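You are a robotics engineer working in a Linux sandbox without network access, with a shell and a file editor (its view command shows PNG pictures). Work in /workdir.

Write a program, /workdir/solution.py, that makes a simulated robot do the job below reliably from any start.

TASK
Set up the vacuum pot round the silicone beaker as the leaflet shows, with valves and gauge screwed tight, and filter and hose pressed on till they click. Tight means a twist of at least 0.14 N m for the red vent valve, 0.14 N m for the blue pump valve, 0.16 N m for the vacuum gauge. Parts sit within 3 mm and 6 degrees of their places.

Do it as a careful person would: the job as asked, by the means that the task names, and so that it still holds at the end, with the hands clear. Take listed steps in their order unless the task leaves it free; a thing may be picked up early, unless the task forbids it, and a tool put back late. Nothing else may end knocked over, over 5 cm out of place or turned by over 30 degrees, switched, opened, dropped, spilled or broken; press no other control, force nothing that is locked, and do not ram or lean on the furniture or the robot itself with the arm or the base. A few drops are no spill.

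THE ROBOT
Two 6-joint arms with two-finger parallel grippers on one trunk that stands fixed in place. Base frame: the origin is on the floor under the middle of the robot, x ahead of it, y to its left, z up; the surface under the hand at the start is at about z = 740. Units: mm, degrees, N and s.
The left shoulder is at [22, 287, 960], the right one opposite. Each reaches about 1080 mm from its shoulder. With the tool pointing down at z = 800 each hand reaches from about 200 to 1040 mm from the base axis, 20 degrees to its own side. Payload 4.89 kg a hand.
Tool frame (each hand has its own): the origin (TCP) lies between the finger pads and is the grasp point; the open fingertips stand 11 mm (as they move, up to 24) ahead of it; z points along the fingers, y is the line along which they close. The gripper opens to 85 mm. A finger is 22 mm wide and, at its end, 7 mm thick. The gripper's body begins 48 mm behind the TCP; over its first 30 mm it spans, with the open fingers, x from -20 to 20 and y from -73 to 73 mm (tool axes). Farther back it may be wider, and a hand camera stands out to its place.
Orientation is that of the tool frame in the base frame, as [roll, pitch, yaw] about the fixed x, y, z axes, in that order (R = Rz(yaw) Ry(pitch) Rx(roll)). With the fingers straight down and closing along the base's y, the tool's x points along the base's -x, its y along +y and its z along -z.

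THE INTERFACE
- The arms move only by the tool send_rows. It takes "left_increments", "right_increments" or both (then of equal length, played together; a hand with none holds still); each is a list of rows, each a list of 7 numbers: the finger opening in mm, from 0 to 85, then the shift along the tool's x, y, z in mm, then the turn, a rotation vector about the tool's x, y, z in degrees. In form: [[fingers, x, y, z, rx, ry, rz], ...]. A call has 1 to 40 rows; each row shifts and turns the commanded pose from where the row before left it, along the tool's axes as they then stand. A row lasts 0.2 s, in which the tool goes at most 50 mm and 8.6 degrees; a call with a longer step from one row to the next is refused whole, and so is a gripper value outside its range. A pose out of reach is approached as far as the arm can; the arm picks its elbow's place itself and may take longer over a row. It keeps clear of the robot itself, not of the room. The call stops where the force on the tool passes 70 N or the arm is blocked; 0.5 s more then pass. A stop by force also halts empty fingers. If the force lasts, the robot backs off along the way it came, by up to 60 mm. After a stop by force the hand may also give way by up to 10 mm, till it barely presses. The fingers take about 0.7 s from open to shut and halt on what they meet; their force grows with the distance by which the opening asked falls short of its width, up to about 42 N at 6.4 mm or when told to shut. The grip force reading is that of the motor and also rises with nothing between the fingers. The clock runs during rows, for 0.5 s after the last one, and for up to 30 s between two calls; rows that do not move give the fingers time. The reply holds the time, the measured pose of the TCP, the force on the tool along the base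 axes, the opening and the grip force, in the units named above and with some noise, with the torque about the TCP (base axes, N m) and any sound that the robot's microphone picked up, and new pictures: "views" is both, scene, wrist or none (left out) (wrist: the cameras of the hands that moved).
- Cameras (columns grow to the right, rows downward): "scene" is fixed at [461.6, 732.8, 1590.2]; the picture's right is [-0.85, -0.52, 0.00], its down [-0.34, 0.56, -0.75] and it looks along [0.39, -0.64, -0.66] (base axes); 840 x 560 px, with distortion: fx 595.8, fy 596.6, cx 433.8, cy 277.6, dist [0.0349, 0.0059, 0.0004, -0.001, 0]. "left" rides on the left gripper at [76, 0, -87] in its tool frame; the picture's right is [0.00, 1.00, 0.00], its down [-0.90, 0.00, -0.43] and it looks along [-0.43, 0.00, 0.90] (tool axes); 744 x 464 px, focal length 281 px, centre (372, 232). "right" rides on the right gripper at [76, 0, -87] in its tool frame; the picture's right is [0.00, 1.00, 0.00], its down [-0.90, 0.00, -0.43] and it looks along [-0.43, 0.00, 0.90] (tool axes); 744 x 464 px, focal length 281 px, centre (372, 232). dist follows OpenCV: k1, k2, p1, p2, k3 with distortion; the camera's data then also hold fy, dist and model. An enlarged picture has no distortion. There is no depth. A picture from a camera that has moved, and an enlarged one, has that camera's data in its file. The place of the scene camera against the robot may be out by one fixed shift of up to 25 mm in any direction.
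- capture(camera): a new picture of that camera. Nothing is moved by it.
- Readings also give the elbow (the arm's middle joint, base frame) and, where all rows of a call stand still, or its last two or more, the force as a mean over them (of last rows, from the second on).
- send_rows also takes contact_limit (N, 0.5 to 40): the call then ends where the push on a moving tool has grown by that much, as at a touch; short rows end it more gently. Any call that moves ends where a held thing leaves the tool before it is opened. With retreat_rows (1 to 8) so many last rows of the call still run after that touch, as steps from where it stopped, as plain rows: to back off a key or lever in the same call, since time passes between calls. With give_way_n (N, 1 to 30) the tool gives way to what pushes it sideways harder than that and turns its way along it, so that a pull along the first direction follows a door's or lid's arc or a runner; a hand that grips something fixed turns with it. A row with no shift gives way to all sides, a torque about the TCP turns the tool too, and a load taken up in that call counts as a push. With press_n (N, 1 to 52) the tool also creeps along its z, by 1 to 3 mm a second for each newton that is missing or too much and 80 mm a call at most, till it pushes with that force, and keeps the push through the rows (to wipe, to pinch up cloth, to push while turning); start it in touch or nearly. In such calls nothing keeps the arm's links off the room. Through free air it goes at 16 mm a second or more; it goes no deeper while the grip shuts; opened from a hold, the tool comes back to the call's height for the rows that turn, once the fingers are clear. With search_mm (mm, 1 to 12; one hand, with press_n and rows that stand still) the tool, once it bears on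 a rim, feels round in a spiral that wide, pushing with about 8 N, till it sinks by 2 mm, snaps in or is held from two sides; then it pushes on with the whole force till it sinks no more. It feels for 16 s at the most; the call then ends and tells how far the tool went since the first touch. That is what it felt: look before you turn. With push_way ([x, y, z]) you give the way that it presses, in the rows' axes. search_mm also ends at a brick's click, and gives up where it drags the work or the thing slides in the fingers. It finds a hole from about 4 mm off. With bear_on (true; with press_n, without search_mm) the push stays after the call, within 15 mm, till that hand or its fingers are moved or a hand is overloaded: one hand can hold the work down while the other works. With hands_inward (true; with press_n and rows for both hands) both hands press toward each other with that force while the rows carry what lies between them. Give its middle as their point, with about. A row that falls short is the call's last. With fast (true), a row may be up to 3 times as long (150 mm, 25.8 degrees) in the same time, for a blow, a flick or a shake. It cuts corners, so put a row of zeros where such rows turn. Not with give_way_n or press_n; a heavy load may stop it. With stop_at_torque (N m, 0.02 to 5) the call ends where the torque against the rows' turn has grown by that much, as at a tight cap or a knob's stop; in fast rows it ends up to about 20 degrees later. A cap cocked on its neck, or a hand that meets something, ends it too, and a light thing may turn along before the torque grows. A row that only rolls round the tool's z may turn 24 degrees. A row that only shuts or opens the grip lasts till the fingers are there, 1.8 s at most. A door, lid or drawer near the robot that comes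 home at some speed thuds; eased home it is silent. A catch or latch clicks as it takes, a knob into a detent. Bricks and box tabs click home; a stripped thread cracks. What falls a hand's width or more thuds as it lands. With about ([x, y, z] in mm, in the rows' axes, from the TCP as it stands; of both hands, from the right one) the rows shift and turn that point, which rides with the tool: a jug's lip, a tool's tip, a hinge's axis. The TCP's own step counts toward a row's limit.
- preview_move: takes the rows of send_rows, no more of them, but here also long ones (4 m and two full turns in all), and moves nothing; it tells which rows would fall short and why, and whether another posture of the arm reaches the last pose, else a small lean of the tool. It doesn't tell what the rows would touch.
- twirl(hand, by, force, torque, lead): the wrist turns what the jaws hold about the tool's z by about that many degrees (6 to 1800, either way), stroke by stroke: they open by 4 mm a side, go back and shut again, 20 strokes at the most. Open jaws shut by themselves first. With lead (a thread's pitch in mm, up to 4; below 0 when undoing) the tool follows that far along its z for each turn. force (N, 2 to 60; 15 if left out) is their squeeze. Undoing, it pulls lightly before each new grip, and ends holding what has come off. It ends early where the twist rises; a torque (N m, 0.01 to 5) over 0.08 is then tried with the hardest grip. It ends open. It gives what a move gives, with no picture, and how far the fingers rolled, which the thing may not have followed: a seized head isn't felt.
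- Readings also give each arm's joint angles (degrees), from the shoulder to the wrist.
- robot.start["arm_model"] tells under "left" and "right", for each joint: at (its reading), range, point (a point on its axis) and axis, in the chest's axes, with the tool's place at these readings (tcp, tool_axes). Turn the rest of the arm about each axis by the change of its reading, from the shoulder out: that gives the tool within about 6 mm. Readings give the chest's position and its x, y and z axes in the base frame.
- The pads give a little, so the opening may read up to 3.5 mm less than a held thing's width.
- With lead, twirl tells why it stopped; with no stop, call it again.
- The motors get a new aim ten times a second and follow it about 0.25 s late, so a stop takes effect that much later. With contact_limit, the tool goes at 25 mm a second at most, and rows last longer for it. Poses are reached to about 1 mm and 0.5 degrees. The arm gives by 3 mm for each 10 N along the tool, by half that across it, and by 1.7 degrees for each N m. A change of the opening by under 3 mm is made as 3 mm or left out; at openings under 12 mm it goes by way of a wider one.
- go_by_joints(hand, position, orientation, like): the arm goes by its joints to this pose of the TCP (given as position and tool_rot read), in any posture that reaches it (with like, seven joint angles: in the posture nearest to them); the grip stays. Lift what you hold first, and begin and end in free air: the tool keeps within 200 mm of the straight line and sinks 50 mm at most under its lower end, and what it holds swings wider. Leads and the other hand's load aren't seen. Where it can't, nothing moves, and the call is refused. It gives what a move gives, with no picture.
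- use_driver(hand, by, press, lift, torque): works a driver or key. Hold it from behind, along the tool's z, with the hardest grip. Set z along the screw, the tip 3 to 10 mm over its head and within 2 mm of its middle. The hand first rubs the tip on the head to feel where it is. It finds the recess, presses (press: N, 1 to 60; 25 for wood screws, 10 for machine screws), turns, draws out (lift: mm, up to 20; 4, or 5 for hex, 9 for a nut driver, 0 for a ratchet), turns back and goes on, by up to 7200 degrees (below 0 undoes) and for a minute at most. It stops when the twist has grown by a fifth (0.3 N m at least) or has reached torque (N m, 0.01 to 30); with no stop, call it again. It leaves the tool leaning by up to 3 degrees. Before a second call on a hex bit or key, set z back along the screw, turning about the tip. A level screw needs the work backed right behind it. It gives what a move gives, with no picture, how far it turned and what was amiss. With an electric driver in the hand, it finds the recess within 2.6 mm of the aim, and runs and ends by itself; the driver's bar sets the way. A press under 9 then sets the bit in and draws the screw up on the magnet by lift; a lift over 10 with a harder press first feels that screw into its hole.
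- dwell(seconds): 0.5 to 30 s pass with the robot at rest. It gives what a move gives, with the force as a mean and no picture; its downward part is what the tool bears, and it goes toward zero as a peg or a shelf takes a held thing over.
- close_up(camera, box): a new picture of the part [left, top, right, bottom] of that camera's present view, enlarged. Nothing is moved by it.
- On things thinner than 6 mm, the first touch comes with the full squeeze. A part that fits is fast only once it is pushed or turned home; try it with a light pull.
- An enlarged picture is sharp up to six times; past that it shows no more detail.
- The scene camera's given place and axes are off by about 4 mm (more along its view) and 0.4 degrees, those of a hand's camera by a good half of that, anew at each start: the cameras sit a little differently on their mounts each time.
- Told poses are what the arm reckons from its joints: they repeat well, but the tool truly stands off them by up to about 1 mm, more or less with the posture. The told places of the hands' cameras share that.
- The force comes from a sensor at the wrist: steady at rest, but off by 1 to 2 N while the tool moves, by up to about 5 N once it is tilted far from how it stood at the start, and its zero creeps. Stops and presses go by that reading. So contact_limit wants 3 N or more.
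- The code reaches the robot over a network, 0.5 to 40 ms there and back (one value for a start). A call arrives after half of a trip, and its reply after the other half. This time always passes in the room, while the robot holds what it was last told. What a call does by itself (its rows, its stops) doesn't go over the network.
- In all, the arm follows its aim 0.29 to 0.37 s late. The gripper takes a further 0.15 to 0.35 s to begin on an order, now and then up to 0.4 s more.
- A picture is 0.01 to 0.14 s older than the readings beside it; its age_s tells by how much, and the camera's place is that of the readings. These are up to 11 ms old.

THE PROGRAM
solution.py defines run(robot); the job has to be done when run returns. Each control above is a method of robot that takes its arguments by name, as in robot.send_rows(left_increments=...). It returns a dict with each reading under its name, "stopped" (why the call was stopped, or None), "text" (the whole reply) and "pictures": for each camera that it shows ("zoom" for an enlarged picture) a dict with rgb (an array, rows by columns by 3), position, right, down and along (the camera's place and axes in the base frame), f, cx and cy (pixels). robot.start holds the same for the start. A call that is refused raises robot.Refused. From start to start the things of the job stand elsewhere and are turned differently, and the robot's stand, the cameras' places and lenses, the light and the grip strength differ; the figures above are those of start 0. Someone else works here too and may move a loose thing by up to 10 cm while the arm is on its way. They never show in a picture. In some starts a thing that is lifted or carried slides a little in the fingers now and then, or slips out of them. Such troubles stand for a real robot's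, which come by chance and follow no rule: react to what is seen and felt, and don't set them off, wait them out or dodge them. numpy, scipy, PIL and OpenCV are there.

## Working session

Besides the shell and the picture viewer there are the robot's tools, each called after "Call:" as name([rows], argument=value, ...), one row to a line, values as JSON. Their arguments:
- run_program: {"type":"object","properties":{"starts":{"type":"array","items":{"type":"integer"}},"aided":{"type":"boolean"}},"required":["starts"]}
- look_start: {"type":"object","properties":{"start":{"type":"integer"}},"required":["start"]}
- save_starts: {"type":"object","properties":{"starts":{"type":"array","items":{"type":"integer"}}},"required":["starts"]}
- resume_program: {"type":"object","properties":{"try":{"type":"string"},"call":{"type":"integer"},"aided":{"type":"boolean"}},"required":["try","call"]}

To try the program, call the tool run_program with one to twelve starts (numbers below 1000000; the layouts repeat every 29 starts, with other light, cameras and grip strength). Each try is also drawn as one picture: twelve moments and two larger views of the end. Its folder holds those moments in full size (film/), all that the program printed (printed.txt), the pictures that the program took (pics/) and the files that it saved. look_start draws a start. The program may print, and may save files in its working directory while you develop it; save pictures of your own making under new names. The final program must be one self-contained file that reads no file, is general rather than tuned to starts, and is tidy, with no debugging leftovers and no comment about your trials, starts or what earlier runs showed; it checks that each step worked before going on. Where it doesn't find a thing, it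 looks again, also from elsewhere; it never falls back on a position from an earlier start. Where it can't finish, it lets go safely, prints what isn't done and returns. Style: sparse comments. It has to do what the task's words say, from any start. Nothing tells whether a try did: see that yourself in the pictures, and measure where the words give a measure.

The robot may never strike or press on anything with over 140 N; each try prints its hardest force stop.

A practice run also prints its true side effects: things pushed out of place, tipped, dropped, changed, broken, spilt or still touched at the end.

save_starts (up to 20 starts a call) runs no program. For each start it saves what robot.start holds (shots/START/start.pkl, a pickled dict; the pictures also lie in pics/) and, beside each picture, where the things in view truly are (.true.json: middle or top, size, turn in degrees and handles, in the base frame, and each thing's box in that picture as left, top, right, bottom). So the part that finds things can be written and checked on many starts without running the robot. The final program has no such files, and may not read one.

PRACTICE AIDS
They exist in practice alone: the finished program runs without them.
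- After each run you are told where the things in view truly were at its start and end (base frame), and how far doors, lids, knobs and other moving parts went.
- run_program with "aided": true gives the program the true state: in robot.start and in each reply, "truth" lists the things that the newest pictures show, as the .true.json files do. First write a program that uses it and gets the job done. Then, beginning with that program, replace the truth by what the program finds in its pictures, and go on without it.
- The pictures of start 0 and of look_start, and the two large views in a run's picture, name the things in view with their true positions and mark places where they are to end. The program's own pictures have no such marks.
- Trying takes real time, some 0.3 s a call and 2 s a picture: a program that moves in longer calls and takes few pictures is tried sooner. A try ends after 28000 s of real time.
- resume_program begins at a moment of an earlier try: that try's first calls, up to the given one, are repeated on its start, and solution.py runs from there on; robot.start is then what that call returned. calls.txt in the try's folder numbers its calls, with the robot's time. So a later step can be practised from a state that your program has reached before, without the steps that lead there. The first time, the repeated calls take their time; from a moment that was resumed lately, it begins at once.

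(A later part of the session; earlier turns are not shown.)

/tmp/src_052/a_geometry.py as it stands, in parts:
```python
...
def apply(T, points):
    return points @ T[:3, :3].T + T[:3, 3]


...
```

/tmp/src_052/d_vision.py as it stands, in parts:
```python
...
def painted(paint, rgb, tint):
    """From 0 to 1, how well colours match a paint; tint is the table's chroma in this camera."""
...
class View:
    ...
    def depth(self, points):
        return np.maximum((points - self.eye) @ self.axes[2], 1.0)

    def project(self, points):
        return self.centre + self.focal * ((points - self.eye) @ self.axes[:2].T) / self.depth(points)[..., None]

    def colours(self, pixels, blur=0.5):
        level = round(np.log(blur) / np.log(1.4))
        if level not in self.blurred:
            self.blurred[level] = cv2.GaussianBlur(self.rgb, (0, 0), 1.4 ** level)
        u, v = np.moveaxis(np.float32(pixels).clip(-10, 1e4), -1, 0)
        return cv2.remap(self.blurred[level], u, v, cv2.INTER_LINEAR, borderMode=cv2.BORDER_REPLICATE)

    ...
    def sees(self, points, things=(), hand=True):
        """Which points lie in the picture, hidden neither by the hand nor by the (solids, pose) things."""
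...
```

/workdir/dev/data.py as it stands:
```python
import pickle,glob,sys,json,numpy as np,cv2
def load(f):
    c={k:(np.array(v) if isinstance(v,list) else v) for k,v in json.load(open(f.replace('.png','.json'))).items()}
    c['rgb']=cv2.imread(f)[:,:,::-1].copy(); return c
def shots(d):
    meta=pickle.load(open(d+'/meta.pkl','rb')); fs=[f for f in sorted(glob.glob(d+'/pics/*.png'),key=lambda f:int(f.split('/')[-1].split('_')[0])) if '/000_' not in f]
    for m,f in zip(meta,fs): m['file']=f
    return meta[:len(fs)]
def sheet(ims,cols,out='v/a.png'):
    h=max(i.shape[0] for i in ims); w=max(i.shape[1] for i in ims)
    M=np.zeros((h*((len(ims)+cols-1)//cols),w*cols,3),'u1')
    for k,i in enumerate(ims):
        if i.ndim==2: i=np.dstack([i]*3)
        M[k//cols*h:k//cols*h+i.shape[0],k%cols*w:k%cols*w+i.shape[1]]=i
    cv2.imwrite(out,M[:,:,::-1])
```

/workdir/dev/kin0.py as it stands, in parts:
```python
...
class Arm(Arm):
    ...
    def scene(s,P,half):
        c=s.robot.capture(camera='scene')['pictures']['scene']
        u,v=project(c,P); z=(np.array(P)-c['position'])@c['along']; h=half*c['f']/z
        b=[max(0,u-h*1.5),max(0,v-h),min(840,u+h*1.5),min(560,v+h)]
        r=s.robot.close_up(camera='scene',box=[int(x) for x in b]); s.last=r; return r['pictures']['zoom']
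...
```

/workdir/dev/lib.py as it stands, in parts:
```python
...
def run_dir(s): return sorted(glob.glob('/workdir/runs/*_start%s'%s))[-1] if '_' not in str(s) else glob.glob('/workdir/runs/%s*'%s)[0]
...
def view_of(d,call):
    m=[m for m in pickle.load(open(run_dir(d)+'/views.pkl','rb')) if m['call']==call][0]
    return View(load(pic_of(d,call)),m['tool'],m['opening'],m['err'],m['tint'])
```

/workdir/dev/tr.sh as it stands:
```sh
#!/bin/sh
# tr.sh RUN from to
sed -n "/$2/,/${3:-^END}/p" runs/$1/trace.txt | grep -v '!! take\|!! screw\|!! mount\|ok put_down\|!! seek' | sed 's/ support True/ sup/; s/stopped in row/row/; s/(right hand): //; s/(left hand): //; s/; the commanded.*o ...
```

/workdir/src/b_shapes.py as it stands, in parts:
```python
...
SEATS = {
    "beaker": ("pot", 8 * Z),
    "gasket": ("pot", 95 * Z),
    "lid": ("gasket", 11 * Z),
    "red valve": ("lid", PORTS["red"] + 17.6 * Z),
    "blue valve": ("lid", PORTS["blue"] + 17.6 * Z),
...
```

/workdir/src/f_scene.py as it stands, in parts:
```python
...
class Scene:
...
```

```bash
cd /workdir; sed -n 520,760p src/h_job.py; cat dev/trace.py
```

```text
        clear = shifted(arm.aim, max(0, start[2, 3] - arm.aim[2, 3]) * Z)
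        arm.play(np.concatenate([between(arm.aim, clear, 3, 3), between(clear, start, 3, 3)]))
        return self.lower(shifted(T, -below * Z)) - below

    def set_on(self, name, goal):
        """Lowers the held part onto its seat, feeling round if it misses."""
        landing, goal = LANDINGS[name], self.hover(name, goal)
        sight = azimuth(goal[:3, 3] - apply(self.held.arm.pose, CAMERA_PLACE))
        along, across, missed = heading(sight), heading(sight + 90), landing.missed
        if landing.beside:
            missed = self.touch(shifted(goal, landing.beside * across), missed + 9, 6)
        below = landing.missed - landing.rest + 5 - missed
        for i, j in sorted(product(range(-4, 5), repeat=2), key=lambda step: np.hypot(step[0] + 0.1, 1.8 * step[1]))[:27]:
            if self.touch(shifted(goal, landing.spacing * (i * along + j * across)), missed + 4, below) < missed - landing.sink:
                return
        raise Trouble(f"the {name} doesn't go on")

    def push_on(self, arm):
        """Pushes the held part down its nipple, which leads it sideways."""
        home = arm.pose[2, 3] - (self.held.pose[2, 3] - self.scene.seat(self.held.name)[2])
        for limit, depth in ((10, 2), (33, 13) if arm.aim[2, 2] < -0.9 else (25, 11)):
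            arm.line(pose(arm.aim[:3, :3], np.r_[arm.pose[:2, 3], arm.aim[2, 3]]))
            if not arm.clicked:
                arm.line(shifted(arm.aim, (home - depth - arm.aim[2, 3]) * Z), 1.0, contact_limit=limit)
        if not arm.clicked:  # let go under load, it could spring off
            arm.line(pose(arm.aim[:3, :3], arm.pose[:3, 3] + 1.5 * Z), 2)

    def put_on(self, name):
        """Takes the part from the table and leaves it on its seat."""
        scene = self.scene
        if name not in scene.poses:
            self.seek(name)
        if scene.doubt is not None:
            self.review(scene.doubt)
            scene.doubt = None
        if name == "coupler":
            self.look_at_coupler()
        plan = self.planner.bring(name)
        self.take(name, plan)
        if plan.second:
            self.hand_over(plan)
            goal = self.seat_for_held()
            plan = plan.second if goal is None else replace(plan.second, goal=goal)
        if not plan.final:
            self.put_down(plan.goal)
            self.planner.failed.pop()
            raise Moved(f"the {name} now lies where it is easier to take")
        arm, held = plan.arm, self.held
        self.set_on(name, plan.goal)
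        if name in PUSH_FITS:
            self.push_on(arm)
        scene.note(name, Fit(upright(scene.seat(name) + LANDINGS[name].rest * Z, azimuth(held.pose[:3, 0])), SURE))
        scene.built.append(name)
        self.let_go(arm, held.hold.opening)
        self.clicked[name] = arm.clicked
        if name not in (*TWISTS, *PUSH_FITS):
            self.look_over(arm, name)

    def look_over(self, arm, name):
        scene, camera = self.scene, self.cameras[arm]
        views = [camera.look()]
        if self.look_down(arm, scene.seat(name) + (height_of(name) + 190) * Z, arm.aim):
            views.append(camera.look(points_round("pot", shifted(scene.poses["pot"], 90 * Z), 10)))
        self.inspect(name, views)

    def press(self, name):
        """Pushes the part home with the shut fingertips."""
        top = height_of(name) * Z

        def tool_at(lean):
            R = leaning(0, lean)
            return pose(R, top - R @ [-8 * (lean > 0), 0, fingertip(0)])

        arm, (tool,) = self.planner.stroke(name, tool_at, 0, [1])
        arm.opening = 0.0
        self.go(arm, backed(shifted(tool, self.scene.poses[name][:3, 3]), SHORT_STANDOFF))
        self.check_support(name, [self.cameras[arm].look()])
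        tool = shifted(tool, self.scene.poses[name][:3, 3])
        arm.line(shifted(tool, 8 * Z), 8)
        arm.sounds = ""
        met_nothing = arm.line(shifted(tool, -18 * Z), 1.0, contact_limit=38)
        arm.play(np.concatenate([between(arm.aim, shifted(tool, 8 * Z), 8, 3), between(shifted(tool, 8 * Z), backed(tool, SHORT_STANDOFF), 8, 3)]))
        self.clicked[name] = arm.clicked
        if met_nothing and not arm.clicked:
            self.scene.built.remove(name)
            self.scene.forget(name)
            raise Trouble(f"the {name} has come off")
        if not arm.clicked:
            arm.opening = 85.0
            self.look_over(arm, name)
            raise Trouble(f"the {name} hasn't clicked")

    def screw(self, name):
        """Turns the part down, stroke by stroke, till the wrist feels the twist asked for."""
        scene, hold = self.scene, STANDING_HOLDS[name]
        arm, tools = self.planner.stroke(name, hold.from_above, hold.opening, [31, 25, 19, 13, 7])
        arm.opening, views = hold.opening, []
        for tool in tools[[min(22, len(tools) - 1), 0]]:
            self.go(arm, backed(shifted(tool, scene.poses[name][:3, 3]), SHORT_STANDOFF))
            views.append(self.cameras[arm].look(points_round(name, scene.poses[name], 35)))
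        self.inspect(name, views)
        foot, span = scene.poses[name][:3, 3], SWING * (len(tools) - 1)
        tools = shifted(tools, foot)
        self.reach(arm, tools[0])
        for turned in range(0, 2000, span):
            arm.rest()
            zero = arm.reading("wrist_torque")[2]
            if abs(arm.grip(0) - hold.width) > 3:
                self.let_go(arm, hold.opening, SHORT_STANDOFF)
                scene.built.remove(name)
                scene.forget(name)
                raise Trouble(f"the grip on the {name} has the wrong width")
            angles = np.array([a for a in range(0, span + 1, 2) if a % SWING == 0 or turned + a > FREE_TURN])
            if self.tighten(arm, name, foot, angles, zero):
                scene.poses[name] = upright(np.r_[foot[:2], scene.seat(name)[2]])
                return self.let_go(arm, hold.opening, SHORT_STANDOFF)
            arm.grip(hold.opening)
            reached = np.linalg.norm((tools - arm.aim)[:, :3, :3], axis=(1, 2)).argmin()
            rolls = angle_between(tools[0, :3, 2], -Z) < 1
            arm.play(np.concatenate([between(arm.aim, tools[reached], 5, SWING), tools[reached::-2 if rolls else -1], tools[:1]]))
        self.let_go(arm, hold.opening, SHORT_STANDOFF)
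        raise Trouble(f"the {name} doesn't get tight")

    def tighten(self, arm, name, foot, angles, zero):
        """One stroke, bearing down so that the lid stays put; tells whether the twist has reached its aim."""
        stroke = upright(foot - np.outer(1.2 + PITCH * angles / 360, Z), -angles) @ shifted(arm.aim, -foot)
        ran = arm.play(stroke, stop_at_torque=0.08)
        if not ran:
            arm.line(shifted(arm.aim, -2 * Z))
        for count in range(12):
            arm.rest()
            twist = arm.reading("wrist_torque")[2] - zero
            if twist >= TWISTS[name]:
                return True
            step = about(foot, -np.clip(40 * (TWISTS[name] - twist), 2, 4) * Z) @ arm.aim
            if twist < 0.08 and (ran or count > 3) or not arm.follows(np.array([arm.aim, step])) or not arm.play(step[None]):
                break
        return False

    def lid_error(self):
        """The lid's shift from the pot's middle and its turn from the line of the handles, as seen from over each of them."""
        scene, errors = self.scene, []
        for side in (150, -150):
            eye = apply(scene.poses["pot"], side * X + 380 * Z)
            for arm in sorted(self.arms, key=lambda arm: length(arm.base - eye)):
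                arm.opening = 85.0
                if self.look_down(arm, eye, arm.parking):
                    views = [self.cameras[arm].look(points_round("pot", shifted(scene.poses["pot"], 30 * Z), 10))]
                    if self.see_support("beaker", views) and self.see_support("filter", views):
                        pot, lid = scene.poses["pot"], scene.poses["lid"]
                        errors.append([*(lid - pot)[:2, 3], wrap(2 * (azimuth(lid[:3, 0]) - azimuth(pot[:3, 0]))) / 2])
                    break
        return np.mean(errors, 0) if errors else np.zeros(3)

    def centre_lid(self):
        """Screwing shifts the lid within its play; eases it back, with the gauge for a knob."""
        scene, hold = self.scene, STANDING_HOLDS["gauge"]
        for _ in range(2):
            *shift, yaw = self.lid_error()
            if length(shift) < 1.6 and abs(yaw) < 3.5:
                return
            arm, tools = self.planner.stroke("gauge", hold.from_above, hold.opening, [3])
            arm.opening = hold.opening
            self.go(arm, backed(shifted(tools[1], scene.poses["gauge"][:3, 3]), SHORT_STANDOFF))
            self.check_support("filter", [self.cameras[arm].look()])
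            foot = scene.poses["gauge"][:3, 3]
            self.reach(arm, shifted(tools[1], foot))
            move = shifted(about(foot, -yaw * Z), -np.r_[shift, 0])
            if abs(arm.grip(0) - hold.width) < 3:
                stops = [arm.aim, shifted(arm.aim, 2.5 * Z), shifted(move @ arm.aim, 2.5 * Z), move @ arm.aim]
                arm.play(np.concatenate([between(A, B, 0.8, 1) for A, B in zip(stops, stops[1:])]))
                scene.note("lid", Fit(move @ scene.poses["lid"], SURE))
            self.let_go(arm, hold.opening, SHORT_STANDOFF)

    # -------- the steps

    def recover(self):
        """Empties the hand after a mishap."""
        held, scene = self.held, self.scene
        if held and not self.holding():
            scene.doubt = scene.last_places[held.name] = held.pose[:2, 3]
            held.arm.load, self.held = NO_SPHERES, None
        elif held:
            arm = held.arm
            arm.line(shifted(arm.aim, np.clip(scene.table + 200 - held.pose[2, 3], 0, 20) * Z), 6)
            self.park(self.planner.other(arm))
            goals = self.planner.ways_back(arm, held.name, held.pose, held.origin, held.hold.opening)
            self.put_down(next((T for T in goals if self.route(arm, held.tool_for(shifted(T, LIFT * Z))) is not None), held.origin))
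        if scene.stack_lost:
            self.seek_stack()
            scene.stack_lost = False

    def mount(self, name):
        failures = 0
        while name not in self.done:
            try:
                self.recover()
                if name not in self.scene.built:
                    self.put_on(name)
                if name in TWISTS:
                    self.screw(name)
                elif name in PUSH_FITS and not self.clicked[name]:
                    self.press(name)
                self.done.append(name)
            except Trouble as trouble:
                print(f"{name}: {trouble}")
                failures += trouble.weight
                if failures > 24:
                    raise

    def finish(self):
        """Lets go of anything held and takes the hands away."""
        try:
            self.recover()
        except Trouble:
            if self.held:
                self.held.arm.line(shifted(self.held.arm.aim, -300 * Z), 3, contact_limit=5)
                self.let_go(self.held.arm, self.held.hold.opening)
        for arm in self.arms:
            try:
                self.park(arm)
            except Trouble:
                arm.line(backed(arm.aim, STANDOFF), 10, contact_limit=10)
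        for arm in self.arms:
            with suppress(Trouble):
                self.run_path(arm, self.route(arm, arm.home))


def run(robot):
    job = Job(robot)
    try:
        job.survey()
        for name in SEATS:
            job.mount(name)
            if name == "gauge":
                with suppress(Trouble):
                    job.centre_lid()
    except (Trouble, robot.Refused) as trouble:
        print(f"Stopped, as {trouble}. Not done: {', '.join(name for name in SEATS if name not in job.done)}.")
    job.finish()


# ---- development trace
import time as _time, traceback as _tb, pickle as _pk
np.set_printoptions(precision=1, suppress=True, linewidth=220)
_NAMES={'pot':'vacuum pot','beaker':'silicone beaker','gasket':'rubber gasket','lid':'acrylic lid','red valve':'red vent valve','blue valve':'blue pump valve','gauge':'vacuum gauge','filter':'air filter','coupler':'blue hose coupler'}
class _R:
    def __init__(s,r): s.r=r; s.start=r.start; s.Refused=r.Refused; s.n=0; s.t=0; s.truth={}; s.f=open('trace.txt','w'); s.g=open('rows.txt','w')
    def log(s,*a): print('[%d %.0f]'%(s.n,s.t),*a,file=s.f,flush=True)
    def __getattr__(s,k):
        def call(**kw):
            r=getattr(s.r,k)(**kw); s.n+=1; s.t=r.get('clock',s.t)
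            for t in r.get('truth',None) or []: s.truth[t['name']]=t
            x=[(l[:17]+' touch' if 'as much as was asked' in l else l[:110]) for l in r['text'].split('\n') if k=='send_rows' and not l.startswith(('left_','right_','clock','chest')) and 'joints allow' not in l]
            x=[l for l in x if not l.endswith('touch') or 'contact_limit' not in kw or kw['contact_limit']>5]
            if k=='send_rows':
                a='left' if 'left_increments' in kw else 'right'; R=np.array(kw[a+'_increments'])
                print(s.n,a[0],len(R),'g%.0f'%R[-1,0],R[:,1:].sum(0),'|',np.array(r[a+'_position']),np.array(r[a+'_tool_rot']),'F',np.array(r[a+'_wrist_force']),'T',r[a+'_wrist_torque'],'w',r[a+'_gripper_width'],r[a+'_grasp_force'],file=s.g,flush=True)
            if x:
                a='left' if 'left_increments' in kw else 'right'; s.log('    >',a,x,'F',np.array(r[a+'_wrist_force']),'w',r[a+'_gripper_width'])
            return r
        return call
def _d(name,T):
    t=_rob.truth.get(_NAMES[name]); m=middle_of(name,T)
    return '%s %s yaw %.0f tilt %.1f'%(name,np.r_[m[:2],T[2,3]],azimuth(T[:3,0 if stands(T) else 2]),angle_between(T[:3,2],Z))+(' TRUE %s %s y%s t%s'%(t['centre'][:2],t['foot_top_z'][0],t['yaw'],t['tilt']) if t else '')
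def _wrap(cls,name,after=None,before=None):
    f=getattr(cls,name)
    def g(self,*a,**k):
        b=before(self,*a,**k) if before else None
        try: r=f(self,*a,**k)
        except Trouble as e: _rob.log('  !!',name,e); raise
        if after: after(self,r,b,*a,**k)
        return r
    setattr(cls,name,g)
_last=[None]; _views=[]
_fs=fit_solids
def fit_solids(*a,**k):
    r=_fs(*a,**k); _last.append(r.score); return r
def _sc(n): return ' '.join('%.2f'%x for x in _last[n:])
def _n(self,*a,**k): return len(_last)
def _tool(t): return 'lean %.0f tw %.0f %s'%(angle_between(t[:3,2],-Z),azimuth(-t[:3,2]) if t[2,2]>-.999 else azimuth(-t[:3,0]),'hi' if t[2,0]>=-1e-6 else 'lo')
def _plan(self,p,b,name):
    T=self.scene.poses[name]; a=p.grasp.tool
    if p.second: _rob.log('HANDOVER at',p.goal[:3,3],'barb %.0f'%azimuth(p.goal[:3,0]),'taker',_tool(p.goal@p.second.grasp.tool),'%.1f'%p.second.grasp.cost,'seat barb %.0f'%azimuth(p.second.goal[:3,0]))
    _rob.log('PLAN',name,'' if p.final else 'SHUNT %s'%p.goal[:3,3],p.arm.name,'%.1f'%p.cost,'w',p.grasp.hold.width,p.grasp.hold.opening,'pick',_tool(a),'place',_tool(p.goal@np.linalg.inv(T)@a),'yaw %.0f'%azimuth(p.goal[:3,0]))
_wrap(Planner,'bring',_plan,lambda s,name:_pk.dump(s.scene.__dict__,open('scene%d.pkl'%_rob.n,'wb')))
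_wrap(Planner,'stroke',lambda s,r,b,name,*a:_rob.log('STROKE',name,r[0].name,len(r[1]),_tool(r[1][0])))
def _survey(s,r,b):
    _rob.log('table %.1f'%s.scene.table,[ (c.calibrated,apply(c.mount_error,CAMERA_PLACE)-CAMERA_PLACE) for c in s.cameras.values()])
    for n,T in s.scene.poses.items(): _rob.log('  %.2f'%s.scene.scores[n],_d(n,T))
    _pk.dump(s.scene.__dict__,open('scene.pkl','wb'))
_wrap(Job,'survey',_survey)
_wrap(Job,'locate',lambda s,r,b,arm,name:_rob.log('  locate',_sc(b[0]),'by',(r-b[1])[:3,3],_d(name,r)),lambda s,arm,name:(len(_last),s.scene.poses[name]))
_wrap(Job,'take',lambda s,r,b,name,plan:_rob.log('  took %.2f'%_last[-5],'shown',_hf[0],'w',s.held.arm.width,_d(name,s.held.origin),'F',s.held.arm.reading('wrist_force')))
_hf=[None]
_wrap(Held,'fit',lambda s,r,b,v,T:_hf.__setitem__(0,'%.2f %s %.1f'%(r.score,(r.pose-T)[:3,3]@s.arm.pose[:3,:3],angle_between(r.pose[:3,2],T[:3,2]))))
_wrap(Job,'see_held',lambda s,r,b,v:_rob.log('  held',_hf[0],'' if s.held.in_hand is b else 'SLID',_d(s.held.name,s.held.pose)),lambda s,v:s.held.in_hand)
_wrap(Job,'see_support',lambda s,r,b,name,v:_rob.log('  support',r,_sc(b[0]),'by',s.scene.seat(name)-b[1],'seat',s.scene.seat(name),_d(SEATS[name][0],s.scene.poses[SEATS[name][0]])),lambda s,name,v:(len(_last),s.scene.seat(name)))
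def _low(s,r,b,T,*a):
    h=s.held; _rob.log('  lower',h.pose[:3,3]-(s.scene.seat(h.name) if SEATS[h.name][0] in s.scene.poses else 0),'F',h.arm.reading('wrist_force')-b)
_wrap(Job,'lower',_low,lambda s,*a:s.held.arm.reading('wrist_force'))
_wrap(Job,'inspect',lambda s,r,b,name,v:_rob.log('  inspect',_sc(b),'off',s.scene.poses[name][:3,3]-s.scene.seat(name),_d(name,s.scene.poses[name])),_n)
_wrap(Job,'tighten',lambda s,r,b,arm,name,foot,angles,zero:_rob.log('  stroke',_rob.n-b<5,r,'calls',_rob.n-b,'twist %.2f zero %.2f'%(arm.reading('wrist_torque')[2],zero),'F',arm.reading('wrist_force'),'w',arm.width,_d('lid',s.scene.poses['lid']).split('TRUE')[-1]),lambda *a:_rob.n)
_wrap(Scene,'resting_places',lambda s,r,b,views,name,place,reach:_rob.log('  places',' '.join('%.2f%s'%(f.score,middle_of(name,f.pose).round()) for f in r[:4])),lambda s,views,name,place,reach:_pk.dump((s.__dict__,[v.call for v in views],name,place,reach,_rob.truth.get(_NAMES[name])),open('fall%d.pkl'%_rob.n,'wb')))
_wrap(Job,'seek_tumbled',lambda s,r,b,name,place,reach:_rob.log('  tumbled',reach,'%.2f'%r.score,_d(name,r.pose)))
for _k in ('way_out','review','seek','seek_stack','put_down','press','find_stack','hand_over'): _wrap(Job,_k,lambda s,r,b,*a,_k=_k:_rob.log('  ok',_k,r))
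_wrap(Job,'mount',lambda s,r,b,name:_rob.log('DONE',name,'cpu %.0f'%_time.process_time()))
_po=Job.push_on
def _push(s,arm):
    _po(s,arm); _rob.log('  pushed',arm.clicked,s.held.pose[:3,3]-s.scene.seat(s.held.name),'F',arm.reading('wrist_force'))
Job.push_on=_push
_wrap(Job,'put_on'); _wrap(Job,'screw')
_wrap(Arm,'settle',lambda s,r,b:(_rob.log('    drift',(s.pose-b)[:3,3],turn_vector(s.pose[:3,:3]@b[:3,:3].T)) if length((s.pose-b)[:3,3])>3 else 0),lambda s:s.aim)
_wrap(Job,'reach',lambda s,r,b,arm,tool:length((arm.pose-tool)[:3,3])>1.2 and _rob.log('  reached',(arm.pose-tool)[:3,3]))
_lk=Camera.look
def _look(self,points=None):
    v=_lk(self,points); v.call=_rob.n; _views.append(dict(call=_rob.n,arm=self.arm.name,tool=v.tool,opening=v.opening,err=self.mount_error,tint=self.tint)); _pk.dump(_views,open('views.pkl','wb')); return v
Camera.look=_look
_run=run
def run(robot):
    global _rob
    _rob=_R(robot); _pk.dump(robot.start,open('start.pkl','wb'))
    try: _run(_rob)
    except Exception: _rob.log(_tb.format_exc()); raise
    _rob.log('END cpu %.0f'%_time.process_time())
_wrap(Held,'fit_aside',lambda s,r,b,v:(_rob.log('  aside %.2f'%r.score,'call',v.call,'by',(r.pose-s.pose)[:3,3]@s.arm.pose[:3,:3],'sw %.1f'%(turn_vector(r.pose[:3,:3]@s.pose[:3,:3].T)@s.arm.pose[:3,1]),'bare',barb_is_bare(v,r.pose),_d(s.name,r.pose)),_pk.dump((s.name,s.arm.pose,s.arm.width,s.hold.width,s.in_hand,_rob.truth.get(_NAMES[s.name])),open('aside%d.pkl'%v.call,'wb'))))
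_wrap(Planner,'side_looks',lambda s,r,b,arm,*a:_rob.log('  looks',arm.name,[_tool(t) for t in r[:2]],'across %.0f'%azimuth(s.other(arm).pose[:3,1])))
_wrap(Planner,'tug',lambda s,r,b,arm:_rob.log('  TUG',None if r is None else (r-arm.aim)[:3,3],'F',arm.reading('wrist_force')))
_wrap(Scene,'note_hose_by_coupler',lambda s,r,b,v:s.tangled and _rob.log('  TANGLED'))
def _le(s,r,b):
    p,l=_rob.truth.get(_NAMES['pot']),_rob.truth.get(_NAMES['lid'])
    _rob.log('LID error',r,*((' TRUE',np.subtract(l['centre'],p['centre'])[:2],wrap(2*(l['yaw']-p['yaw']))/2) if p and l else ()))
_wrap(Job,'lid_error',_le); _wrap(Job,'centre_lid')
```

```bash
cd /workdir; cat dev/tc.sh; bash dev/tc.sh 052_start293 | cut -c1-220 | tail -90; cat dev/t_tilt.py; cat dev/ed.py
```

```text
#!/bin/sh
dev/tr.sh $1 "${2:-DONE filter}" zzzz | sed 's/locate\( 0\.[0-9]*\)\( 0\.[0-9]*\)\( 0\.[0-9]*\)*/locate\1\2/' | grep -v '!! put_on\|ok review\|ok seek' | awk '/has moved/{m++; next} {if(m)print "   moved x" m; m=0; print}'
[397 796] DONE filter cpu 70
[401 801] locate 0.74 0.74 by [-1. -0.5 0.1] coupler [ 919.4 -191.6 886.9] yaw 25 tilt 90.3 TRUE [921, -196] 878.0 y114 t90
[403 801] HANDOVER at [ 794. -171. 1025.1] barb 5 taker lean 52 tw 90 lo 1.2 seat barb 106
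[403 801] PLAN coupler right 6.3 w 18.7 32 pick lean 15 tw -155 hi place lean 51 tw -75 hi yaw 5
[407 809] locate 0.72 0.70 by [-0.6 0.4 0.1] coupler [ 918.8 -191.1 887. ] yaw 25 tilt 90.7 TRUE [921, -196] 878.0 y114 t90
[411 817] took 0.67 shown 0.67 [ 0. -0. -0.] 0.0 w 18.6 coupler [ 919.3 -190.3 887. ] yaw 24 tilt 90.7 TRUE [922, -196] 907.0 y111 t90 F [-0.1 -0.9 -0.7]
[414 823] held 0.67 [0.7 0.7 0.2] 0.3 coupler [ 791.1 -156.8 1025.2] yaw 104 tilt 54.1 TRUE [797, -156] 1016.0 y-100 t54
[424 843] held 0.63 [-0.8 -0.1 -0.6] 0.1 coupler [ 791.3 -157.3 1024.9] yaw 104 tilt 54.2 TRUE [797, -156] 1016.0 y-101 t54
[424 843] ok hand_over None
[429 855] held 0.47 [8.4 0.7 5.2] 3.0 SLID coupler [ 795.7 19.9 1109.2] yaw 103 tilt 2.9 TRUE [795, 29] 1106.0 y7 t33
[429 855] sup 0.73 0.58 by [-0.3 -2.6 -0.3] seat [ 793.2 25.3 1042.1] blue valve [ 793.2 25.3 1002.4] yaw 0 TRUE [793, 25] 1002.0 y-144 t0
[433 860] held 0.50 [ 0.1 -0. 0.1] 0.1 coupler [ 792.8 25.1 1065.4] yaw 106 tilt 0.2 TRUE [792, 34] 1063.0 y7 t30
[433 860] sup 0.66 0.53 by [-0. 0. 0.1] seat [ 793.2 25.4 1042.3] blue valve [ 793.2 25.4 1002.6] yaw 0 TRUE [793, 25] 1002.0 y-144 t0
 [-7.1 -1.6 8.8] [-0.1 0.5 9. ] [ 0.8 -1.8 10. ] [-0.7 3.1 5.3]
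[446 885] pushed False [-1.4 5.6 -1.3] F [ 0.4 -2.1 -4. ]
[449 889] STROKE coupler left 1 lean 12 tw 120 hi
[452 892] sup 0.75 0.61 by [ 0.4 -0.8 -0.6] seat [ 793.5 24.6 1041.7] blue valve [ 793.5 24.6 1002. ] yaw 0 TRUE [794, 26] 1002.0 y-144 t0
[455 901] !! press the coupler has come off
[488 929] locate 0.50 0.50 by [5.8 5.2 0.1] coupler [ 788.1 23.7 1041.8] yaw -27 TRUE [743, 128
[490 929] PLAN coupler right 3.1 w 18.7 34 pick lean 30 tw 153 hi place lean 30 tw 165 hi yaw -15
[498 945] locate 0.53 0.53 by [ 0.5 3.2 -0.1] coupler [ 788.6 26.9 1041.6] yaw 6 TRUE [743, 128] 873.0 y-115 t67
[534 987] locate 0.50 0.50 by [ 6.1 5.7 -0.2] coupler [ 788.8 25.2 1041.5] yaw -24 TRUE [743, 1
[536 987] PLAN coupler right 3.0 w 18.7 34 pick lean 30 tw 156 hi place lean 30 tw 165 hi yaw -15
[545 1002] locate 0.52 0.52 by [ 0.2 1.9 -0.3] coupler [ 789. 27.1 1041.2] yaw 5 TRUE [743, 128] 873.0 y-115 t67
   moved x1
[575 1042] locate 0.51 0.49 by [0.4 1.2 0.1] coupler [ 790. 25.9 1041.2] yaw 54 TRUE [743, 128] 873.0 y-115 t6
[577 1042] PLAN coupler right 2.9 w 18.7 34 pick lean 15 tw -126 hi place lean 15 tw -135 hi yaw 45
   moved x1
[605 1065] locate 0.50 0.50 by [ 0.1 1. -0.1] coup
[607 1065] PLAN coupler SHUNT [757. 195.1 886.8] left 25.9 w 35.3 51.3 pick lean 45 tw 119 lo place lean 45 tw 164 lo yaw -16
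   moved x2
[642 1111] locate 0.49 0.49 by [-0.6 0.7 -0.1] cou
[644 1111] PLAN coupler SHUNT [757. 195.1 887.1] left 26.1 w 35.3 51.3 pick lean 45 tw 119 lo place lean 45 tw 164 lo yaw -16
   moved x2
[680 1156] locate 0.46 0.47 by [ 0.
[682 1156] PLAN coupler SHUNT [757.5 194.9 886.8] left 27.9 w 35.3 51.3 pick lean 45 tw 120 lo place lean 45 tw 165 lo yaw -15
   moved x2
[716 1208] locate 0.51 0.50 by [0.9 0. 0. ] coupler [742.5 133. 8
[718 1208] PLAN coupler SHUNT [757. 195.1 886.8] left 27.4 w 35.3 51.3 pick lean 45 tw 119 lo place lean 45 tw 164 lo yaw -16
   moved x2
[753 1256] locate 0.49 0.50 by [-0.1 0.2 -0. ] coupler [736.8 130
[755 1256] PLAN coupler SHUNT [757. 195.1 887. ] left 26.0 w 35.3 51.3 pick lean 45 tw 119 lo place lean 45 tw 164 lo yaw -16
   moved x2
[789 1295] locate 0.49 0.49 by [1.1 0.8 0. ] coupler [742.7 133.4
[791 1295] PLAN coupler SHUNT [757. 195.1 886.9] left 28.0 w 35.3 51.3 pick lean 45 tw 118 lo place lean 45 tw 163 lo yaw -17
   moved x2
[826 1334] locate 0.49 0.50 by [-0.2 0.4 -0.1] cou
[828 1334] PLAN coupler SHUNT [757. 195.1 887.1] left 26.0 w 35.3 51.3 pick lean 45 tw 119 lo place lean 45 tw 164 lo yaw -16
   moved x2
[862 1377] locate 0.46 0.46 by [ 0.5 -0.6 0. ] cou
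[864 1377] PLAN coupler SHUNT [757.5 194.9 886.8] left 29.2 w 35.3 51.3 pick lean 30 tw 120 lo place lean 30 tw 165 lo yaw -15
   moved x2
[896 1425] locate 0.48 0.47 by [ 0.2 -0.5 0. ] cou
[898 1425] PLAN coupler SHUNT [757.5 194.9 886.8] left 27.8 w 35.3 51.3 pick lean 30 tw 120 lo place lean 30 tw 165 lo yaw -15
   moved x1
[915 1463] END cpu 383
from lib import *
d='052_start293'
tr=open(run_dir(d)+'/trace.txt').read()
import re
S=pickle.load(open(run_dir(d)+'/scene718.pkl','rb')); T=S['poses']['coupler']; sc=Scene(); sc.__dict__.update(S); print(T[:3,3],azimuth(T[:3,2]),T[:3,0])
calls=[m['call'] for m in pickle.load(open(run_dir(d)+'/views.pkl','rb')) if 712<m['call']<756]
ims=[]
for c in calls:
    v=view_of(d,c)
    if v.focal<700 or not v.sees(middle_of('coupler',T)[None],hand=False)[0]: continue
    o=sc.things(['coupler']); out=[]; fs=[]
    for tilt in (0,20,35):
        hinge=heading(azimuth(T[:3,2])+90)
        g=[laid('coupler',turn(-tilt*hinge)@T[:3,:3]@turn(roll*Z),np.r_[middle_of('coupler',T)[:2],sc.table],17.6) for roll in range(0,360,45)]
        f=best(fit_solids([v],SHAPES['coupler'],x,[4,4,1,12,5 if tilt else 1,8],turn(azimuth(T[:3,2])*Z),o,middle_of('coupler',x)) for x in g); fs.append(f)
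        out.append('%.2f t%.0f bz%.1f %s'%(f.score,angle_between(f.pose[:3,2],Z),f.pose[2,0],middle_of('coupler',f.pose).round()))
    print(c,' | '.join(out)); ims.append(crop(v,middle_of('coupler',T),40,300,1.5,outline(v,SHAPES['coupler'],best(fs).pose)[0]))
from PIL import Image; Image.fromarray(np.hstack(ims[:5])).save('/workdir/v/b.png')
def sub(f,a,b,n=1):
    import glob
    f=glob.glob('/workdir/src/%s_*.py'%f)[0] if len(f)==1 else f
    s=open(f).read(); assert s.count(a)>=1,(f,a); assert n==0 or s.count(a)==1,('many',f,a); open(f,'w').write(s.replace(a,b))
```

```bash
cd /workdir; ls runs | tail -30; ls runs/052_start293 | head -30; cat dev/lib.py; cat dev/resume.py
```

```text
049_start247
049_start249
049_start250
049_start253
049_start254
049_start255
049_start258
049_start274
049_start283
050_start245
050_start254
051_start245
051_start274
051_start283
052_start290
052_start291
052_start292
052_start293
052_start294
052_start295
052_start296
052_start297
052_start298
052_start299
052_start300
052_start301
053_start293
053_start303
053_start308
053_start312
calls.txt
film
film.png
pics
printed.txt
rows.txt
scene.pkl
scene121.pkl
scene203.pkl
scene221.pkl
scene293.pkl
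scene364.pkl
scene403.pkl
scene490.pkl
scene50.pkl
scene536.pkl
scene577.pkl
scene607.pkl
scene644.pkl
scene682.pkl
scene718.pkl
scene73.pkl
scene755.pkl
scene791.pkl
scene828.pkl
scene864.pkl
scene898.pkl
scene98.pkl
solution.py
start.pkl
import sys,glob,time; sys.path.insert(0,'/workdir/dev')
from data import *
for f in sorted(glob.glob('/workdir/src/[a-h]_*.py')): exec(compile(open(f).read(),f,'exec'))
np.set_printoptions(precision=2, suppress=True, linewidth=200)
NAMES={'pot':'vacuum pot','beaker':'silicone beaker','gasket':'rubber gasket','lid':'acrylic lid','red valve':'red vent valve','blue valve':'blue pump valve','gauge':'vacuum gauge','filter':'air filter','coupler':'blue hose coupler'}
def tint_of(m):
    im=load(m['file'])['rgb'].astype('f4'); return np.median(chroma(im[20:240,260:500]).reshape(-1,2),0)
def mkview(m,tint,shift=np.eye(4)): return View(load(m['file']),m['T'],m['w'],shift,tint)
def draw(view,pts,k=1,im=None,col=(0,255,0),gain=1.):
    if im is None: im=cv2.resize(np.clip(view.rgb*gain,0,255).astype('u1'),None,fx=k,fy=k,interpolation=cv2.INTER_CUBIC)
    for p in (view.project(pts)+.5)*k-.5: cv2.circle(im,(int(p[0]*16),int(p[1]*16)),14,col,-1,cv2.LINE_AA,4)
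    return im
def run_views(d):
    ms=shots(d); err={}; tint={}
    for m in ms:
        if m['label']=='fingers' and m['arm'] not in err: err[m['arm']]=mount_error_of(mkview(m,np.zeros(2)))[0]
        if m['label'][0] in 'LR' and m['arm'] not in tint: tint[m['arm']]=tint_of(m)
    for m in ms: m['view']=mkview(m,tint[m['arm']],err[m['arm']])
    return ms
def crop(view,P,half,size=400,gain=1.,pts=None):
    c=view.project(P); k=size/(2*half*view.focal/view.depth(P))
    M=np.array([[k,0,size/2-k*c[0]],[0,k,size/2-k*c[1]]])
    im=cv2.warpAffine(np.clip(view.rgb*gain,0,255).astype('u1'),M,(size,size),flags=cv2.INTER_CUBIC)
    if pts is not None:
        for p in view.project(pts)*k+M[:,2]: cv2.circle(im,(int(p[0]*16),int(p[1]*16)),16,(0,255,0),-1,cv2.LINE_AA,4)
    return im
def survey_views(d):
    ms=shots(d); err={}; tint={}; V={}
    for m in ms:
        if m['label']=='fingers': err[m['arm']]=mount_error_of(mkview(m,np.zeros(2)))[0]
        if m['label'] in('L1','R1'): tint[m['arm']]=tint_of(m)
    for m in ms:
        if m['label'][0] in 'LR':
            v=V[m['label']]=mkview(m,tint[m['arm']],err[m['arm']]); c=load(m['file']); k=744/232
            big=cv2.resize(c['rgb'],(int(744*k),int(464*k)),interpolation=cv2.INTER_CUBIC)
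            for t in ms:
                if t['label']=='tile'+m['label']:
                    z=load(t['file']); x0,y0=[int(round(b*k)) for b in t['box'][:2]]; big[y0:y0+464,x0:x0+744]=z['rgb']
            v.big=big; v.pic=c; v.args=(m['T'],m['w'],err[m['arm']],tint[m['arm']])
    return V,ms[-1]['truth']
def fake_zoom(v,P,half):
    k=744/232; u=v.project(P)+.5; h=half*v.focal/v.depth(P); x0,y0=(max(0,int((q-h)*k)) for q in u); x1,y1=(int((q+h)*k) for q in u)
    c=dict(v.pic); c.update(rgb=v.big[y0:y1,x0:x1],f=c['f']*k,cx=c['cx']*k-x0,cy=c['cy']*k-y0); return View(c,*v.args)

def mount_error_of(view):
    fit = best(fit_edges([view], pad_edges, shifted(view.tool, start), view.eye + start, [5, 5, 5, 0.3, 0.3, 0.3]) for start in 2.5 * np.array(list(product((-1, 1), repeat=3))))
    return np.linalg.inv(fit.pose) @ view.tool, fit.score
class FakeCam:
    def __init__(s,v): s.v=v; s.n=0
    def look(s,points=None):
        if points is None: return s.v
        s.n+=1; v=s.v; k=744/232; p=(v.project(points)+.5).clip(0,[744,464]); x0,y0=((p.min(0)-8).clip(0)*k).astype(int); x1,y1=((p.max(0)+8)*k).astype(int)
        c=dict(v.pic); c.update(rgb=v.big[y0:y1,x0:x1],f=c['f']*k,cx=c['cx']*k-x0,cy=c['cy']*k-y0); return View(c,*v.args)
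def run_dir(s): return sorted(glob.glob('/workdir/runs/*_start%s'%s))[-1] if '_' not in str(s) else glob.glob('/workdir/runs/%s*'%s)[0]
def pic_of(d,call):
    cs=[m['call'] for m in pickle.load(open(run_dir(d)+'/views.pkl','rb'))]
    return sorted(glob.glob(run_dir(d)+'/pics/*_zoom.png'),key=lambda f:int(f.split('/')[-1].split('_')[0]))[cs.index(call)-len(cs)]
def view_of(d,call):
    m=[m for m in pickle.load(open(run_dir(d)+'/views.pkl','rb')) if m['call']==call][0]
    return View(load(pic_of(d,call)),m['tool'],m['opening'],m['err'],m['tint'])

# ---- resume: settings in /workdir/dev/resume.txt = "RUN CALL LASTPART"
def run(robot):
    global _rob
    import os
    name,call,last=open('/workdir/dev/resume.txt').read().split()[:3]; call=int(call); d='/workdir/runs/'+name
    f=d+'/start.pkl' if os.path.exists(d+'/start.pkl') else '/workdir/shots/%s/start.pkl'%name.split('start')[1]
    first=_pk.load(open(f,'rb')); now=robot.start
    _rob=_R(robot); _rob.start=first; _rob.n=call
    job=Job(_rob)
    for arm in job.arms:
        arm.reply=now; arm.aim=arm.pose; arm.opening=min(85.,arm.width)
    job.scene.__dict__.update(_pk.load(open(d+'/scene%d.pkl'%call,'rb')))
    for v in _pk.load(open(d+'/views.pkl','rb')):
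        if 'arm' in v: c=job.cameras[job.arms[v['arm']=='right']]
        else: c=job.cameras[job.arms[int(v['tool'][1,3]<100)]] if v['call']<45 else None
        if c and v['tint'] is not None: c.mount_error,c.tint,c.calibrated=v['err'],v['tint'],True
    job.done=list(job.scene.built)
    try:
        for n in SEATS:
            job.mount(n)
            if n.split()[0]==last: break
    except Exception: _rob.log(_tb.format_exc())
    job.finish(); _rob.log('END')
```

```bash
cd /workdir; export OMP_NUM_THREADS=1; python dev/t_tilt.py; cat > dev/t_nip.py <<'E'
from lib import *
import re
def test(d,scene,calls,name):
    S=pickle.load(open(run_dir(d)+'/scene%d.pkl'%scene,'rb')); sc=Scene(); sc.__dict__.update(S); sup=SEATS[name][0]; T=sc.poses[sup]; out=[]
    for m in pickle.load(open(run_dir(d)+'/views.pkl','rb')):
        if m['call'] in calls:
            v=view_of(d,m['call']); P=apply(T,np.array([[x,y,z] for x in (-2.5,2.5) for y in (-2.5,2.5) for z in (46,50)]))
            if v.sees(P).all() and v.focal/v.depth(P[0])>2: out.append('%d:%.2f'%(m['call'],painted('brass',v.colours(v.project(P)[None])[0],v.tint).mean()))
    print(d,name,' '.join(out))
test('052_start293',403,range(456,900),'coupler')
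test('052_start293',403,range(397,900),'filter')
for s in range(290,302):
    d='052_start%d'%s; sc=sorted(int(re.findall(r'scene(\d+)',f)[0]) for f in glob.glob(run_dir(d)+'/scene[0-9]*.pkl'))[-1]
    try:
        test(d,sc,range(sc-8,sc+60),'filter'); test(d,sc,range(sc-60,sc+30),'coupler')
    except Exception as e: print(d,e)
E
python dev/t_nip.py
```

```text
[726.98 124.54 886.81] 28.6277975434968 [ 0.48 -0.88  0.06]
713 0.48 t90 bz0.0 [737. 130. 887.] | 0.71 t68 bz-0.2 [740. 132. 892.] | 0.66 t62 bz-0.9 [740. 132. 895.]
716 0.49 t90 bz0.1 [743. 133. 887.] | 0.69 t68 bz-0.2 [740. 132. 892.] | 0.65 t62 bz-0.9 [740. 132. 895.]
718 0.48 t90 bz0.0 [743. 133. 887.] | 0.70 t68 bz-0.2 [740. 132. 892.] | 0.66 t63 bz-0.9 [740. 132. 895.]
721 0.43 t90 bz-0.6 [740. 134. 898.] | 0.67 t67 bz0.0 [743. 132. 894.] | 0.65 t67 bz-0.6 [741. 135. 895.]
723 0.40 t90 bz-0.7 [740. 134. 898.] | 0.64 t67 bz-0.6 [742. 134. 894.] | 0.65 t67 bz-0.6 [741. 135. 895.]
724 0.43 t90 bz-0.6 [741. 133. 898.] | 0.68 t67 bz0.0 [742. 132. 894.] | 0.65 t67 bz0.1 [741. 135. 895.]
728 0.41 t90 bz-0.6 [741. 134. 898.] | 0.63 t68 bz0.0 [743. 130. 893.] | 0.65 t67 bz-0.6 [741. 135. 895.]
731 0.49 t90 bz-0.1 [737. 131. 887.] | 0.71 t68 bz-0.7 [740. 132. 895.] | 0.71 t63 bz-0.1 [740. 132. 895.]
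733 0.46 t90 bz1.0 [738. 131. 887.] | 0.64 t68 bz-0.2 [740. 132. 892.] | 0.61 t62 bz-0.9 [740. 132. 895.]
738 0.46 t90 bz1.0 [738. 131. 887.] | 0.63 t68 bz-0.7 [740. 132. 893.] | 0.64 t61 bz-0.3 [740. 132. 895.]
741 0.44 t90 bz0.0 [737. 131. 887.] | 0.61 t68 bz-0.6 [740. 132. 893.] | 0.61 t62 bz-0.9 [740. 132. 895.]
744 0.50 t90 bz0.0 [737. 130. 887.] | 0.69 t69 bz-0.2 [740. 132. 892.] | 0.69 t62 bz-0.2 [740. 132. 895.]
746 0.49 t90 bz0.1 [737. 130. 887.] | 0.67 t69 bz-0.1 [740. 132. 892.] | 0.64 t62 bz-0.9 [740. 132. 895.]
749 0.50 t90 bz0.1 [737. 130. 887.] | 0.63 t69 bz-0.6 [740. 132. 893.] | 0.68 t62 bz-0.2 [740. 132. 895.]
753 0.49 t90 bz0.0 [737. 130. 887.] | 0.61 t69 bz-0.6 [740. 132. 893.] | 0.67 t61 bz-0.2 [740. 132. 895.]
755 0.49 t90 bz0.1 [737. 130. 887.] | 0.68 t68 bz-0.2 [740. 132. 892.] | 0.67 t61 bz-0.2 [740. 132. 895.]
052_start293 coupler 467:0.62 468:0.62 469:0.62 470:0.62 471:0.62 472:0.62 473:0.62 474:0.62 475:0.62 476:0.62 481:0.50 488:0.50 490:0.50 495:0.47 498:0.42 514:0.62 515:0.62 516:0.62 517:0.62 518:0.62 519:0.62 520:0.62 521:0.62 522:0.62 527:0.50 534:0.50 536:0.49 541:0.41 545:0.39 559:0.50 566:0.48 569:0.50 575:0.33 577:0.39 582:0.71 621:0.79 805:0.90
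052_start293 filter 476:0.08 522:0.06
052_start290 filter 
052_start290 coupler 417:0.00
052_start291 filter 
052_start291 coupler 398:0.79 430:0.00
052_start292 filter 
052_start292 coupler 448:0.25
052_start293 filter 
052_start293 coupler 
052_start294 filter 
052_start294 coupler 423:0.00
052_start295 filter 
052_start295 coupler 2564:0.00 2580:0.33 2581:0.33 2584:0.00
052_start296 filter 
052_start296 coupler 398:0.91 458:0.00
052_start297 filter 389:0.00
052_start297 coupler 389:0.97
052_start298 filter 629:0.00
052_start298 coupler 597:0.93 629:0.38
052_start299 filter 
052_start299 coupler 525:0.00 526:0.00 527:0.00 528:0.00 529:0.00 530:0.00 531:0.00 532:0.00 535:0.00 536:0.00 538:0.00 541:0.00 542:0.00 545:0.00 553:0.00
052_start300 filter 
052_start300 coupler 428:0.00
052_start301 filter 
052_start301 coupler 
```

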